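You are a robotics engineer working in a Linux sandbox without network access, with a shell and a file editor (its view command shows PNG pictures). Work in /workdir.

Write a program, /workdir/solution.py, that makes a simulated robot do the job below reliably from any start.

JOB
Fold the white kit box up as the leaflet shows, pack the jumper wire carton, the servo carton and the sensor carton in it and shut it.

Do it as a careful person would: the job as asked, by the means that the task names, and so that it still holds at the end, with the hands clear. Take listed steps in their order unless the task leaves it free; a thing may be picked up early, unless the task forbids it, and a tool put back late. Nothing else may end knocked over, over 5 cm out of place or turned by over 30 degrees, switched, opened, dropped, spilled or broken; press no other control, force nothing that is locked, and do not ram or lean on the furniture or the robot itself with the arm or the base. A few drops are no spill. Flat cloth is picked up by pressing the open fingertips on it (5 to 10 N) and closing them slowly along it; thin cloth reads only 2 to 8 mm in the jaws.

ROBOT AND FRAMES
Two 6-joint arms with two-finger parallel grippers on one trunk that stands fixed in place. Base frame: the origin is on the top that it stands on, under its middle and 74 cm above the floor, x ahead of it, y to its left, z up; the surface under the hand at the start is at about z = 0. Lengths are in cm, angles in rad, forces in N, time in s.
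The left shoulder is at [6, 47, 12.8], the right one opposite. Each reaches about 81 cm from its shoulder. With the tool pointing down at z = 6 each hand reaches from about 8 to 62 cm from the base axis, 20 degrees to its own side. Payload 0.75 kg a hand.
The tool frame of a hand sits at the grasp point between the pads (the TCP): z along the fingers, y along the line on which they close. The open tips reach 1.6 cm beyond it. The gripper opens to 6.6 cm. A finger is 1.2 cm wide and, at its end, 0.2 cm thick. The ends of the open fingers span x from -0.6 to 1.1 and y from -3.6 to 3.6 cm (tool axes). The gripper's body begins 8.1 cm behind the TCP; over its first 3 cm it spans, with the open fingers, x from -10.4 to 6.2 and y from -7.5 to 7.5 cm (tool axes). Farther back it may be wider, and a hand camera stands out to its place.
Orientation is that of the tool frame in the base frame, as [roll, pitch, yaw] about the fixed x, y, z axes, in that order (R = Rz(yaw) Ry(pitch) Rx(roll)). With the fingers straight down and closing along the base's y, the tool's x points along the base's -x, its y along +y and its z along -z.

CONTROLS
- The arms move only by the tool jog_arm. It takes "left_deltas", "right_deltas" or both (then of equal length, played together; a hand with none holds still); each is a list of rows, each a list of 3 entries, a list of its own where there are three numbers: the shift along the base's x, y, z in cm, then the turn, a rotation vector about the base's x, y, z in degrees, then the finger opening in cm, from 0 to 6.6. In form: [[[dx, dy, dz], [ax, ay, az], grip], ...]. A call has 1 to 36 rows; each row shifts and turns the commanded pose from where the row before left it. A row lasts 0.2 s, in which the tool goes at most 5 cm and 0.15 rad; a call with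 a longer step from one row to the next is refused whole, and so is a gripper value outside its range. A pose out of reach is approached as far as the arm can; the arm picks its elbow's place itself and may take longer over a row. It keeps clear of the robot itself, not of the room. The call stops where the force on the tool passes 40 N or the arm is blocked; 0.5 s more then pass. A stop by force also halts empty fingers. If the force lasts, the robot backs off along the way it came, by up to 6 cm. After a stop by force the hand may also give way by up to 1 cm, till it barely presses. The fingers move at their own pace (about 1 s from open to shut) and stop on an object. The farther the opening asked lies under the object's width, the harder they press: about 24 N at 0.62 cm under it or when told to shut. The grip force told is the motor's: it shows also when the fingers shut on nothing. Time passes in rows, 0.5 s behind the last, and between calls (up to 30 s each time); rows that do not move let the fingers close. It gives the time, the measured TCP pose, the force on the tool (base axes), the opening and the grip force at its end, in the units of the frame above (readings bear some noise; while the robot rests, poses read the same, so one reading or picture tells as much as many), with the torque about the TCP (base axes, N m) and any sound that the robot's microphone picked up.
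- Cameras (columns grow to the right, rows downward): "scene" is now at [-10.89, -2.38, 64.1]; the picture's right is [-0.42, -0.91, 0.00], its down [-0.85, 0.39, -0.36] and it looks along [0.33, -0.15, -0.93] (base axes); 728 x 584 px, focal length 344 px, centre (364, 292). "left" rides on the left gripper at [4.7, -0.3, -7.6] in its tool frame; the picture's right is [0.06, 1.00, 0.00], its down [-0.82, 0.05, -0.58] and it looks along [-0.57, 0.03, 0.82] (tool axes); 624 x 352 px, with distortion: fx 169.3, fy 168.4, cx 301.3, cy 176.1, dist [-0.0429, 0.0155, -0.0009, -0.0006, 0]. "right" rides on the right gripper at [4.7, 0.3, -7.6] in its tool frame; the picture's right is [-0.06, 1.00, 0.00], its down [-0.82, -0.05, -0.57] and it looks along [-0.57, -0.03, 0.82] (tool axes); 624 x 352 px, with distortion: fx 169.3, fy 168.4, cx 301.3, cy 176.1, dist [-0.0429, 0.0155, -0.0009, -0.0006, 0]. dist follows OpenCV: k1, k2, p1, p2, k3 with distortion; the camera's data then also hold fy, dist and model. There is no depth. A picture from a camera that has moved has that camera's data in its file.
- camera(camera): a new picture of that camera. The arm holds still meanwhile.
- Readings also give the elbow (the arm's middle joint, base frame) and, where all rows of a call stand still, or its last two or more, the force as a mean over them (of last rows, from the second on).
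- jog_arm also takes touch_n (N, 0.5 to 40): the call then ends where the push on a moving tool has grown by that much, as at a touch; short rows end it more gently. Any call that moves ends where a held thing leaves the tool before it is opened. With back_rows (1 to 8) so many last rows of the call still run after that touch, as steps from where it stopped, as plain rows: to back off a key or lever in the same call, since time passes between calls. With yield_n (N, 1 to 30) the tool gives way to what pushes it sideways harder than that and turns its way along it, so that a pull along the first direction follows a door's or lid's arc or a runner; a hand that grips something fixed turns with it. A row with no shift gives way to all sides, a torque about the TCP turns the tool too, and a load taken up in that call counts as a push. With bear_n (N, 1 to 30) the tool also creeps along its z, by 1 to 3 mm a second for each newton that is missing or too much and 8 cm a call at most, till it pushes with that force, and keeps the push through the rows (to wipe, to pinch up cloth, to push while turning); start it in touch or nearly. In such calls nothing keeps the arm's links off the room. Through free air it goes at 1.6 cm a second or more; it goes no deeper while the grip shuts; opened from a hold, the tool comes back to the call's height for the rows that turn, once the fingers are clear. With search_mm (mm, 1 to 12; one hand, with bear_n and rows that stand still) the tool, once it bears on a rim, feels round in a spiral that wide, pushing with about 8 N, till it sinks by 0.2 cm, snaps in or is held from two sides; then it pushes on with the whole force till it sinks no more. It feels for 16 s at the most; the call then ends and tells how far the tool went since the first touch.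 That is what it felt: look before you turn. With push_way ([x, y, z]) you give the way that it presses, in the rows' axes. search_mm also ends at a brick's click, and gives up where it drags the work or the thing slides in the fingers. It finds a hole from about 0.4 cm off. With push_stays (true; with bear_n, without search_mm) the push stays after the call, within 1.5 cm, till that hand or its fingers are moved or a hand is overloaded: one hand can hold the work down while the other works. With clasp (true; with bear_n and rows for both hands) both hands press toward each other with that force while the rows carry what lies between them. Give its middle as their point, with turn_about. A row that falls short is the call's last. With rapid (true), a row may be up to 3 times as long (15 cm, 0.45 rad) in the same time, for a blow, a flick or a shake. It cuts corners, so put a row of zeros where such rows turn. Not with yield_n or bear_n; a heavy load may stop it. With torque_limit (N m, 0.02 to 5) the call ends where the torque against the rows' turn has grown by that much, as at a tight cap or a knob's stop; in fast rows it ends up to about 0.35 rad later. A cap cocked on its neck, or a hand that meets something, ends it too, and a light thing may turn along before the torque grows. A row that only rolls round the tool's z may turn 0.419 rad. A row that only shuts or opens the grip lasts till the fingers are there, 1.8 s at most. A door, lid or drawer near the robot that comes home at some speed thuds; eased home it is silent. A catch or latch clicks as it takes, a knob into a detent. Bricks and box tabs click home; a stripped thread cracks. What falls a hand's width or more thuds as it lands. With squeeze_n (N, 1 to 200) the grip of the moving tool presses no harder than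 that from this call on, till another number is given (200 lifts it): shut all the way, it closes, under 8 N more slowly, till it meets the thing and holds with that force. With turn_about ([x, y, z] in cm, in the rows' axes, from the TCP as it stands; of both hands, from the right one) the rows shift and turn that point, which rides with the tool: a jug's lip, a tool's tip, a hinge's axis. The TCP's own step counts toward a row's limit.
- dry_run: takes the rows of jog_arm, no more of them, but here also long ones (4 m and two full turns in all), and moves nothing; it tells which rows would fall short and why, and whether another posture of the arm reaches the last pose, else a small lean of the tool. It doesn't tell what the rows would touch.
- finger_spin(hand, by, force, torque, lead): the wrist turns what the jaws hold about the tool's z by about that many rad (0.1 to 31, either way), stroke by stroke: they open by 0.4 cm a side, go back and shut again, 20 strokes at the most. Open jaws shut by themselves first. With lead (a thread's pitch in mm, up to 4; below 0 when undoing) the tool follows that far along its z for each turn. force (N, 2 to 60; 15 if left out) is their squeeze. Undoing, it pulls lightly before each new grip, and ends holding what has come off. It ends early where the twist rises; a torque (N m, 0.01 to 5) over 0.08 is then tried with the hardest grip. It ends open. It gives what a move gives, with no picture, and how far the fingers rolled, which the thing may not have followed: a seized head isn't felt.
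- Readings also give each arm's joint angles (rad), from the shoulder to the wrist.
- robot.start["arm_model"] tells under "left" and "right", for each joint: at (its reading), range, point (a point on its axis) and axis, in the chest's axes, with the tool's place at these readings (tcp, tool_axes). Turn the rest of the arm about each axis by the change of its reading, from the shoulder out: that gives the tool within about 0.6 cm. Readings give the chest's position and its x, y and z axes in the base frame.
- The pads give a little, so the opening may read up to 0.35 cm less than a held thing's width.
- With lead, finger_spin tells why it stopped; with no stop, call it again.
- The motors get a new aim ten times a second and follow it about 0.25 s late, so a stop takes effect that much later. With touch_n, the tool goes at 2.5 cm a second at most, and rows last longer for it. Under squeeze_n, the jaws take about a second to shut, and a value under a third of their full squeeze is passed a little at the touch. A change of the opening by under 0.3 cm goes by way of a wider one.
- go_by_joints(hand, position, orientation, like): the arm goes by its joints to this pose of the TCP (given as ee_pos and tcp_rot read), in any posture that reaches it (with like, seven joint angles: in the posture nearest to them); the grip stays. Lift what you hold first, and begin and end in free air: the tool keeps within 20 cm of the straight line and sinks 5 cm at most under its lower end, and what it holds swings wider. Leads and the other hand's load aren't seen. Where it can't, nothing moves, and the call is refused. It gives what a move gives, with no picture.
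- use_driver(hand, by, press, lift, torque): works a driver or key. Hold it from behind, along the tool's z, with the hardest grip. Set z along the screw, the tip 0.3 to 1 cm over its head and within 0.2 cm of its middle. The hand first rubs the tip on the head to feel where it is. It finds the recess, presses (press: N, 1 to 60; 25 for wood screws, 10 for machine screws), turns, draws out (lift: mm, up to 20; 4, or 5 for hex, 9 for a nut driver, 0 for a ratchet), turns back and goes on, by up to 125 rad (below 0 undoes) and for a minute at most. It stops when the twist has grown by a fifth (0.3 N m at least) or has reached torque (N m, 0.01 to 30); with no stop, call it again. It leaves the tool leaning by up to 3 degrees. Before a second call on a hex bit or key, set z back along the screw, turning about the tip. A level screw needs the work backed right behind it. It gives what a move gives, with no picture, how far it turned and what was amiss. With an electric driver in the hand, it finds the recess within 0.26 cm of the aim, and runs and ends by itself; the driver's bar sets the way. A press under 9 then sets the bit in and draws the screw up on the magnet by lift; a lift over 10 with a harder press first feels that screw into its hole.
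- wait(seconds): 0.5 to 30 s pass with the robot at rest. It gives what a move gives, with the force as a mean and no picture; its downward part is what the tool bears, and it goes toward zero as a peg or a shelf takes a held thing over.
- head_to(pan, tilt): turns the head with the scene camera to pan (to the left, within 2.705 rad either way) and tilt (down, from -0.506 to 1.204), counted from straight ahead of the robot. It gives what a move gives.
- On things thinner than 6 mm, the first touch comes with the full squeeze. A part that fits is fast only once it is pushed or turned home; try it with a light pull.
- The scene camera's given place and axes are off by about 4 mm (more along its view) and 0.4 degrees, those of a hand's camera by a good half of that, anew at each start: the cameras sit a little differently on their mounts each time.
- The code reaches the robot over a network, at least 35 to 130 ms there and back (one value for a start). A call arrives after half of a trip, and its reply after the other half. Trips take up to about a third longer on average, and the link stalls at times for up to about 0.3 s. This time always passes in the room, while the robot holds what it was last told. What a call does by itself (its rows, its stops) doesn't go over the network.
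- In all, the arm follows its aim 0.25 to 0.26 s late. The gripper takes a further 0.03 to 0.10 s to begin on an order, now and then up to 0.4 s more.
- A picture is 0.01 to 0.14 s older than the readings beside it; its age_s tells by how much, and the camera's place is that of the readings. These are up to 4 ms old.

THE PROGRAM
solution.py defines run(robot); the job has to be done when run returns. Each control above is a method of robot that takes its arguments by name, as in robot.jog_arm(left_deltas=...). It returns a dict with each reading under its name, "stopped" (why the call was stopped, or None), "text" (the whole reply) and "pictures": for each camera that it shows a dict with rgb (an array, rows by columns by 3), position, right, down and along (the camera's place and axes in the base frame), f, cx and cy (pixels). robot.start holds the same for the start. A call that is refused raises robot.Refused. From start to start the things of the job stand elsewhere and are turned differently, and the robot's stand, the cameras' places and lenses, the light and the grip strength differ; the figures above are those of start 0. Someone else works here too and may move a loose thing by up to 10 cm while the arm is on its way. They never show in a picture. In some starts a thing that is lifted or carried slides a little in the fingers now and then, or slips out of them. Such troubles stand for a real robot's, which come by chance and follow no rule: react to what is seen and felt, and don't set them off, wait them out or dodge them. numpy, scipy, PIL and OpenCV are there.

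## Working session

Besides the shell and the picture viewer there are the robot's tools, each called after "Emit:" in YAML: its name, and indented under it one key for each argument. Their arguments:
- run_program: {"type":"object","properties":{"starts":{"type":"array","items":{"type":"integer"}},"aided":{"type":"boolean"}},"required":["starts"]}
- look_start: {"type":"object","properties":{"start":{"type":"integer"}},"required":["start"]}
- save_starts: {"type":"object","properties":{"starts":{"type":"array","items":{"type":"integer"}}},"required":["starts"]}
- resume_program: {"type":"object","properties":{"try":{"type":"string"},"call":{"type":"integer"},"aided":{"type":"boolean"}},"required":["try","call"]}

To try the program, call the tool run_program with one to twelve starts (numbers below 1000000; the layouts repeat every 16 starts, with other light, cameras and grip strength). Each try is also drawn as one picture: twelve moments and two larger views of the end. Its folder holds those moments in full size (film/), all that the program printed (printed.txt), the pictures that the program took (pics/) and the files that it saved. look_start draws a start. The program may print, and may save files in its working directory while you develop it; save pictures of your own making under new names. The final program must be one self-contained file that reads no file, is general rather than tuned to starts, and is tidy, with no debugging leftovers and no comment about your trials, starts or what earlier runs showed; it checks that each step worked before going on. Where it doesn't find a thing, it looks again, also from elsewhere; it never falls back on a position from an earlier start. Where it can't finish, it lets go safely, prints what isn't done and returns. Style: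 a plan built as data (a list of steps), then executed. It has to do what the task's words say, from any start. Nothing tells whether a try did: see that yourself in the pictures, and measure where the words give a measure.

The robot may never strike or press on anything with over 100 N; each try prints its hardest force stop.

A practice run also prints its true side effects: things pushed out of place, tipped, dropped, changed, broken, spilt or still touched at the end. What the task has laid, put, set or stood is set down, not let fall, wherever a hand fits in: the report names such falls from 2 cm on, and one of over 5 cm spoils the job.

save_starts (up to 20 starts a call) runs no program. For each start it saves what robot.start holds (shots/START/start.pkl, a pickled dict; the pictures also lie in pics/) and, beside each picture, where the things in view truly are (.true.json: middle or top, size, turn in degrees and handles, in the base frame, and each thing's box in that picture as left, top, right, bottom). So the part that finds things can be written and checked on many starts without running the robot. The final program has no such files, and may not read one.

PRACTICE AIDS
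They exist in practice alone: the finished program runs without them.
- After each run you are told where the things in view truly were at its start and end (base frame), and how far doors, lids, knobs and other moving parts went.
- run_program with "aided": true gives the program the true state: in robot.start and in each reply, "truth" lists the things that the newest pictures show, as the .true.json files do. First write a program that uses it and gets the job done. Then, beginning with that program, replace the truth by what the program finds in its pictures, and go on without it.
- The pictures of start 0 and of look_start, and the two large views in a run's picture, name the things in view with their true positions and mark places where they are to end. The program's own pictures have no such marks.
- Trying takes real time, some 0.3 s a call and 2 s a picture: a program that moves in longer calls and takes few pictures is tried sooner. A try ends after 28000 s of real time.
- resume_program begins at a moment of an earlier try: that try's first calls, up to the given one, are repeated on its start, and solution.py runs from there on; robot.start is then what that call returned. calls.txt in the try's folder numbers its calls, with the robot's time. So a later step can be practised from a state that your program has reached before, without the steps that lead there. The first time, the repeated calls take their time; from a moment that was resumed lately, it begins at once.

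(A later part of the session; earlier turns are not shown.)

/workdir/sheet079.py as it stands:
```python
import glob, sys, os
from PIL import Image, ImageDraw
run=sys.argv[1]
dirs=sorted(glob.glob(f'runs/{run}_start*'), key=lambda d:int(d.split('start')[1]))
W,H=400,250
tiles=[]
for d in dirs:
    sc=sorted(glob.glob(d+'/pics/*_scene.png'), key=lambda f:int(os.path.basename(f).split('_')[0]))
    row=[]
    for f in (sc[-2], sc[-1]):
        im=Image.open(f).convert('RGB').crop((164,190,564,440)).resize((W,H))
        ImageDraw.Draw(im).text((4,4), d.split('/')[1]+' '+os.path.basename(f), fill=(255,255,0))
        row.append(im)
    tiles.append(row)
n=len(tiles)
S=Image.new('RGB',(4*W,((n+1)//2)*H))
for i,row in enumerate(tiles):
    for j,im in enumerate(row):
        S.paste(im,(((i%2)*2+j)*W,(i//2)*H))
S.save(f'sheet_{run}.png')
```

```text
truly, parts that move: white kit box left front ear turns from 90 (shut) to 0 (open) degrees: -0 at the start, -76.8 to 149.6 on the way, 89.6 at the end; white kit box left side turns from 90 (shut) to 0 (open) degrees: 0 at the start, 0 to 160.4 on the way, 90.1 at the end; white kit box left lid wing turns from 90 (shut) to 0 (open) degrees: 0 at the start, 0 to 170.1 on the way, 101.7 at the end; white kit box left back ear turns from 90 (shut) to 0 (open) degrees: 0 at the start, -76.8 to 151.4 on the way, 89.5 at the end; white kit box wall top turns from 90 (shut) to 0 (open) degrees: -0 at the start, -0 to 97.6 on the way, 94.9 at the end; white kit box front wall turns from 90 (shut) to 0 (open) degrees: -0 at the start, -1.2 to 90.5 on the way, 89.5 at the end; white kit box inner wall turns from 90 (shut) to 0 (open) degrees: -0 at the start, -0 to 109.5 on the way, 84.3 at the end; white kit box lid turns from 90 (shut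) to 0 (open) degrees: 0 at the start, -0.2 to 93.4 on the way, 93.4 at the end
Trouble with the jumper wire carton: the jumper wire carton isn't where it was.
The box is folded, packed and shut.

start 175: the program ran to its end; ended at 1372 s after 526 calls; force stops 1, the hardest at 40 N; side effects: none; picture: runs/085_start175/film.png
truly, at the start (base frame, cm): white kit box middle [1.4, 18.8, 0.2], turned -9.0 degrees; jumper wire carton middle [16.9, -19.2, 0.9], turned 63.0 degrees; white kit box inside top [1.5, 18.9, 0.3], turned -9.0 degrees; servo carton middle [3.8, -12.8, 1.0], turned -64.0 degrees; sensor carton middle [18.1, -0.1, 1.0], turned -112.0 degrees; box leaflet middle [39.2, 32.3, 13.3], turned -104.0 degrees; label printer power button middle [43.1, -35.2, 8.3], slid to -0.0 (shut 0.0, open 0.2); white kit box right back ear middle [14.7, 28.0, 0.2], turned to 0.0 degrees (shut 90.0, open 0.0); white kit box right side middle [13.0, 16.9, 0.2], turned to 0.0 degrees (shut 90.0, open 0.0); label printer middle [51.9, -32.0, 6.5], turned -92.0 degrees; white kit box right lid wing middle [15.4, 39.1, 0.2], turned to 0.0 degrees (shut 90.0, open 0.0); white kit box right front ear middle [11.2, 5.8, 0.2], turned to -0.0 degrees (shut 90.0, open 0.0); white kit box back wall middle [3.2, 29.9, 0.2], turned to -0.0 degrees (shut 90.0, open 0.0); white kit box lid middle [4.8, 40.4, 0.2], turned to 0.0 degrees (shut 90.0, open 0.0); white kit box inner wall middle [-1.2, 2.0, 0.2], turned to -0.0 degrees (shut 90.0, open 0.0); white kit box wall top middle [-0.8, 4.8, 0.2], turned to -0.0 degrees (shut 90.0, open 0.0)
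truly, at the end (base frame, cm): white kit box middle [22.3, -18.4, 0.2], turned 18.0 degrees; white kit box inside top [22.3, -18.2, 0.3], turned 18.0 degrees; box leaflet middle [39.2, 32.3, 13.3], turned -104.0 degrees; white kit box wall top middle [24.8, -26.3, 5.2], turned to 94.7 degrees (shut 90.0, open 0.0); label printer power button middle [43.1, -35.2, 8.3], slid to -0.0 (shut 0.0, open 0.2); white kit box front wall middle [24.9, -26.7, 2.7], turned to 89.5 degrees (shut 90.0, open 0.0); white kit box inner wall middle [24.7, -26.0, 2.7], turned to 84.5 degrees (shut 90.0, open 0.0); white kit box lid flap middle [24.6, -25.5, 2.5], turned to 85.2 degrees (shut 90.0, open 0.0); white kit box left side middle [13.6, -21.2, 2.7], turned to 89.9 degrees (shut 90.0, open 0.0); white kit box left lid wing middle [14.3, -20.5, 3.0], turned to 103.2 degrees (shut 90.0, open 0.0); white kit box lid middle [22.1, -17.7, 4.9], turned to 94.5 degrees (shut 90.0, open 0.0); label printer middle [51.9, -32.0, 6.5], turned -92.0 degrees; white kit box right lid wing middle [30.1, -15.4, 3.0], turned to 100.0 degrees (shut 90.0, open 0.0); white kit box right side middle [31.0, -15.6, 2.7], turned to 90.1 degrees (shut 90.0, open 0.0); white kit box back wall middle [19.6, -10.0, 2.7], turned to 87.7 degrees (shut 90.0, open 0.0)
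truly, parts that move: label printer power button slides from 0 (shut) to 2 (open) mm: -0 at the start, -0 to -0 on the way, -0 at the end; white kit box right back ear turns from 90 (shut) to 0 (open) degrees: 0 at the start, -78.6 to 150.7 on the way, 89.5 at the end; white kit box right side turns from 90 (shut) to 0 (open) degrees: 0 at the start, 0 to 160.9 on the way, 90.1 at the end; white kit box right lid wing turns from 90 (shut) to 0 (open) degrees: 0 at the start, 0 to 167 on the way, 100 at the end; white kit box right front ear turns from 90 (shut) to 0 (open) degrees: -0 at the start, -78.6 to 151.5 on the way, 89.6 at the end; white kit box back wall turns from 90 (shut) to 0 (open) degrees: -0 at the start, -4.7 to 90.5 on the way, 87.7 at the end; white kit box lid turns from 90 (shut) to 0 (open) degrees: 0 at the start, -0.2 to 94.5 on the way, 94.5 at the end; white kit box inner wall turns from 90 (shut) to 0 (open) degrees: -0 at the start, -1 to 110.1 on the way, 84.5 at the end
Trouble with the far side: a move was stopped (stopped in row 19 (left hand): the force on the tool passed its limit at 40 N (the readings are from after the stop); the commanded pose is now the measured one).
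The box is folded, packed and shut.

start 185: the program ran to its end; ended at 1604 s after 637 calls; force stops 2, the hardest at 40 N; side effects: none; picture: runs/085_start185/film.png
truly, at the start (base frame, cm): white kit box middle [5.8, 18.9, 0.2], turned 21.0 degrees; jumper wire carton middle [5.4, -13.5, 0.9], turned -39.0 degrees; white kit box inside top [5.8, 19.0, 0.3], turned 21.0 degrees; servo carton middle [9.8, -23.6, 1.0], turned 174.0 degrees; sensor carton middle [31.8, -8.1, 1.0], turned -96.0 degrees; box leaflet middle [36.7, 23.8, 13.3], turned -94.0 degrees; white kit box right front ear middle [20.8, 12.5, 0.2], turned to -0.0 degrees (shut 90.0, open 0.0); white kit box right side middle [16.8, 23.0, 0.2], turned to 0.0 degrees (shut 90.0, open 0.0); white kit box inner wall middle [11.9, 3.0, 0.2], turned to -0.0 degrees (shut 90.0, open 0.0); white kit box wall top middle [10.9, 5.7, 0.2], turned to -0.0 degrees (shut 90.0, open 0.0); white kit box front wall middle [9.8, 8.4, 0.2], turned to -0.0 degrees (shut 90.0, open 0.0); label printer middle [51.9, -32.0, 6.5], turned -92.0 degrees; white kit box right back ear middle [12.8, 33.5, 0.2], turned to 0.0 degrees (shut 90.0, open 0.0); white kit box left front ear middle [-1.1, 4.2, 0.2], turned to -0.0 degrees (shut 90.0, open 0.0); white kit box back wall middle [1.8, 29.4, 0.2], turned to -0.0 degrees (shut 90.0, open 0.0); white kit box left side middle [-5.1, 14.7, 0.2], turned to 0.0 degrees (shut 90.0, open 0.0)
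truly, at the end (base frame, cm): white kit box middle [22.1, -19.4, 0.2], turned 18.0 degrees; white kit box inside top [22.0, -19.2, 0.3], turned 18.0 degrees; white kit box wall top middle [24.6, -27.3, 5.3], turned to 88.4 degrees (shut 90.0, open 0.0); white kit box front wall middle [24.7, -27.6, 2.7], turned to 89.4 degrees (shut 90.0, open 0.0); white kit box inner wall middle [24.5, -27.0, 2.8], turned to 90.8 degrees (shut 90.0, open 0.0); white kit box lid flap middle [24.4, -26.5, 2.5], turned to 85.2 degrees (shut 90.0, open 0.0); box leaflet middle [36.7, 23.8, 13.3], turned -94.0 degrees; white kit box left side middle [13.4, -22.2, 2.7], turned to 90.4 degrees (shut 90.0, open 0.0); white kit box left lid wing middle [13.9, -21.5, 2.9], turned to 98.4 degrees (shut 90.0, open 0.0); white kit box lid middle [21.9, -18.7, 4.9], turned to 94.6 degrees (shut 90.0, open 0.0); white kit box right lid wing middle [29.8, -16.4, 3.0], turned to 101.9 degrees (shut 90.0, open 0.0); white kit box right side middle [30.8, -16.6, 2.7], turned to 90.0 degrees (shut 90.0, open 0.0); label printer middle [51.9, -32.0, 6.5], turned -92.0 degrees; white kit box left back ear middle [13.5, -13.3, 2.7], turned to 89.5 degrees (shut 90.0, open 0.0); white kit box back wall middle [19.4, -11.0, 2.7], turned to 87.7 degrees (shut 90.0, open 0.0)
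truly, parts that move: white kit box right front ear turns from 90 (shut) to 0 (open) degrees: -0 at the start, -77.6 to 150.3 on the way, 89.6 at the end; white kit box right side turns from 90 (shut) to 0 (open) degrees: 0 at the start, 0 to 160.6 on the way, 90 at the end; white kit box inner wall turns from 90 (shut) to 0 (open) degrees: -0 at the start, -0 to 110.2 on the way, 90.8 at the end; white kit box wall top turns from 90 (shut) to 0 (open) degrees: -0 at the start, -0.1 to 97.7 on the way, 88.4 at the end; white kit box front wall turns from 90 (shut) to 0 (open) degrees: -0 at the start, -0.1 to 90.6 on the way, 89.4 at the end; white kit box right back ear turns from 90 (shut) to 0 (open) degrees: 0 at the start, -77.5 to 151.3 on the way, 89.5 at the end; white kit box left front ear turns from 90 (shut) to 0 (open) degrees: -0 at the start, -73 to 150.5 on the way, 90.1 at the end; white kit box back wall turns from 90 (shut) to 0 (open) degrees: -0 at the start, -1.3 to 90.5 on the way, 87.7 at the end
Trouble with the far side: a move was stopped (stopped in row 2 (left hand): the force on the tool passed its limit at 40 N (the readings are from after the stop); the commanded pose is now the measured one).
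Trouble with the near back ear: the servo carton isn't where it was.
Trouble with the front wall: a move was stopped (stopped in row 3 (right hand): the force on the tool passed its limit at 40 N (the readings are from after the stop); the commanded pose is now the measured one).
The box is folded, packed and shut.
```

```bash
cd /workdir; python3 sheet079.py 085; cmp solution.py bak/final2.py && cmp solution.py runs/085_start185/solution.py && echo same; cat runs/08[45]_start*/printed.txt | grep Trouble | cut -c1-100
```

```text
same
Trouble with the front wall: a move was stopped (stopped in row 3 (right hand): the force on the too
Trouble with the far side: the servo carton isn't where it was.
Trouble with the front wall: a move was stopped (stopped in row 3 (left hand): the force on the tool
Trouble with the far front ear: the jumper wire carton isn't where it was.
Trouble with the front wall: its edge can't be caught.
Trouble with the jumper wire carton: the fingers have missed the jumper wire carton.
Trouble with the jumper wire carton: the jumper wire carton isn't where it was.
Trouble with the far side: a move was stopped (stopped in row 19 (left hand): the force on the tool 
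Trouble with the far side: a move was stopped (stopped in row 2 (left hand): the force on the tool p
Trouble with the near back ear: the servo carton isn't where it was.
Trouble with the front wall: a move was stopped (stopped in row 3 (right hand): the force on the too
```

View /workdir/sheet_085.png

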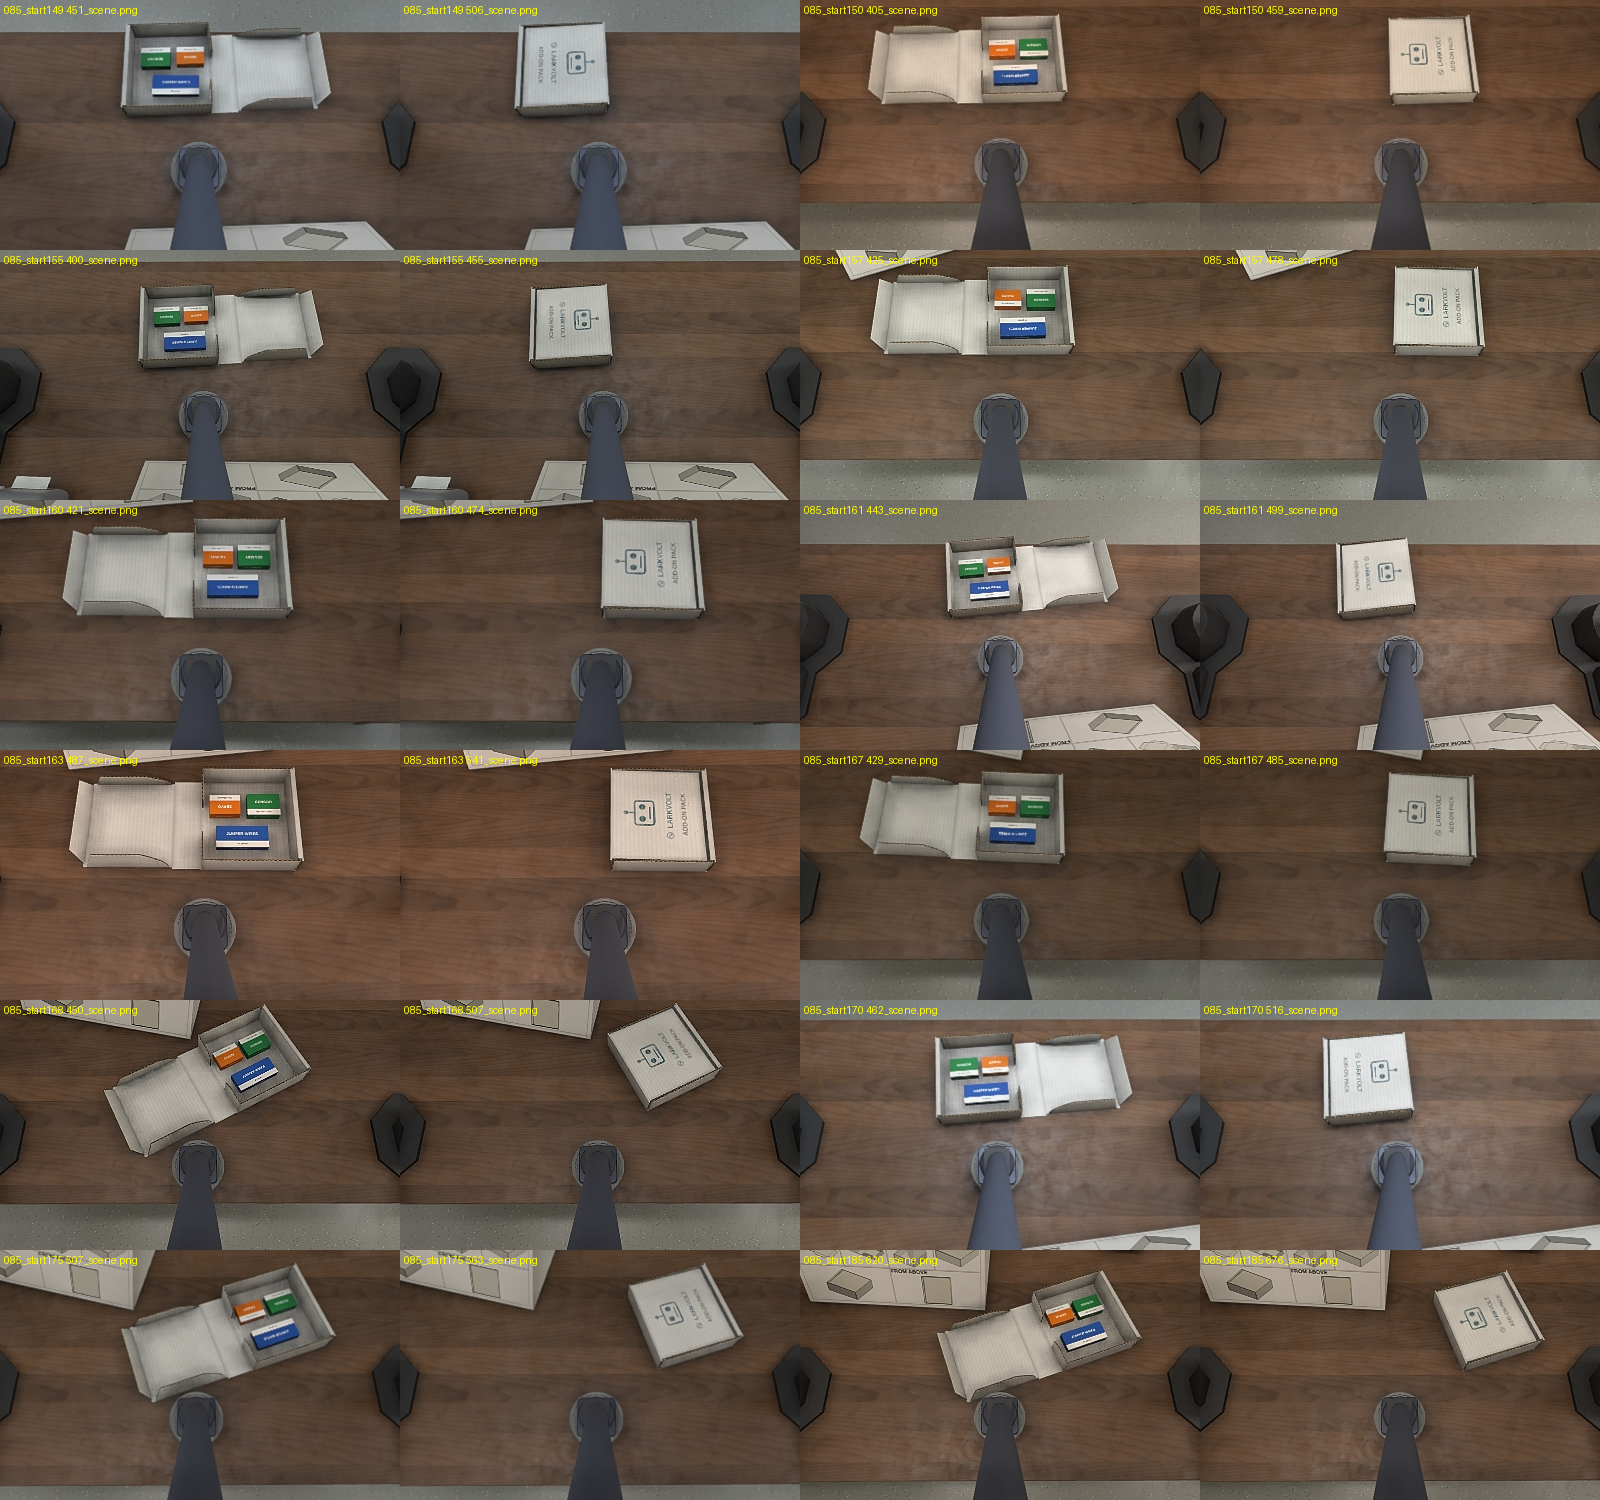

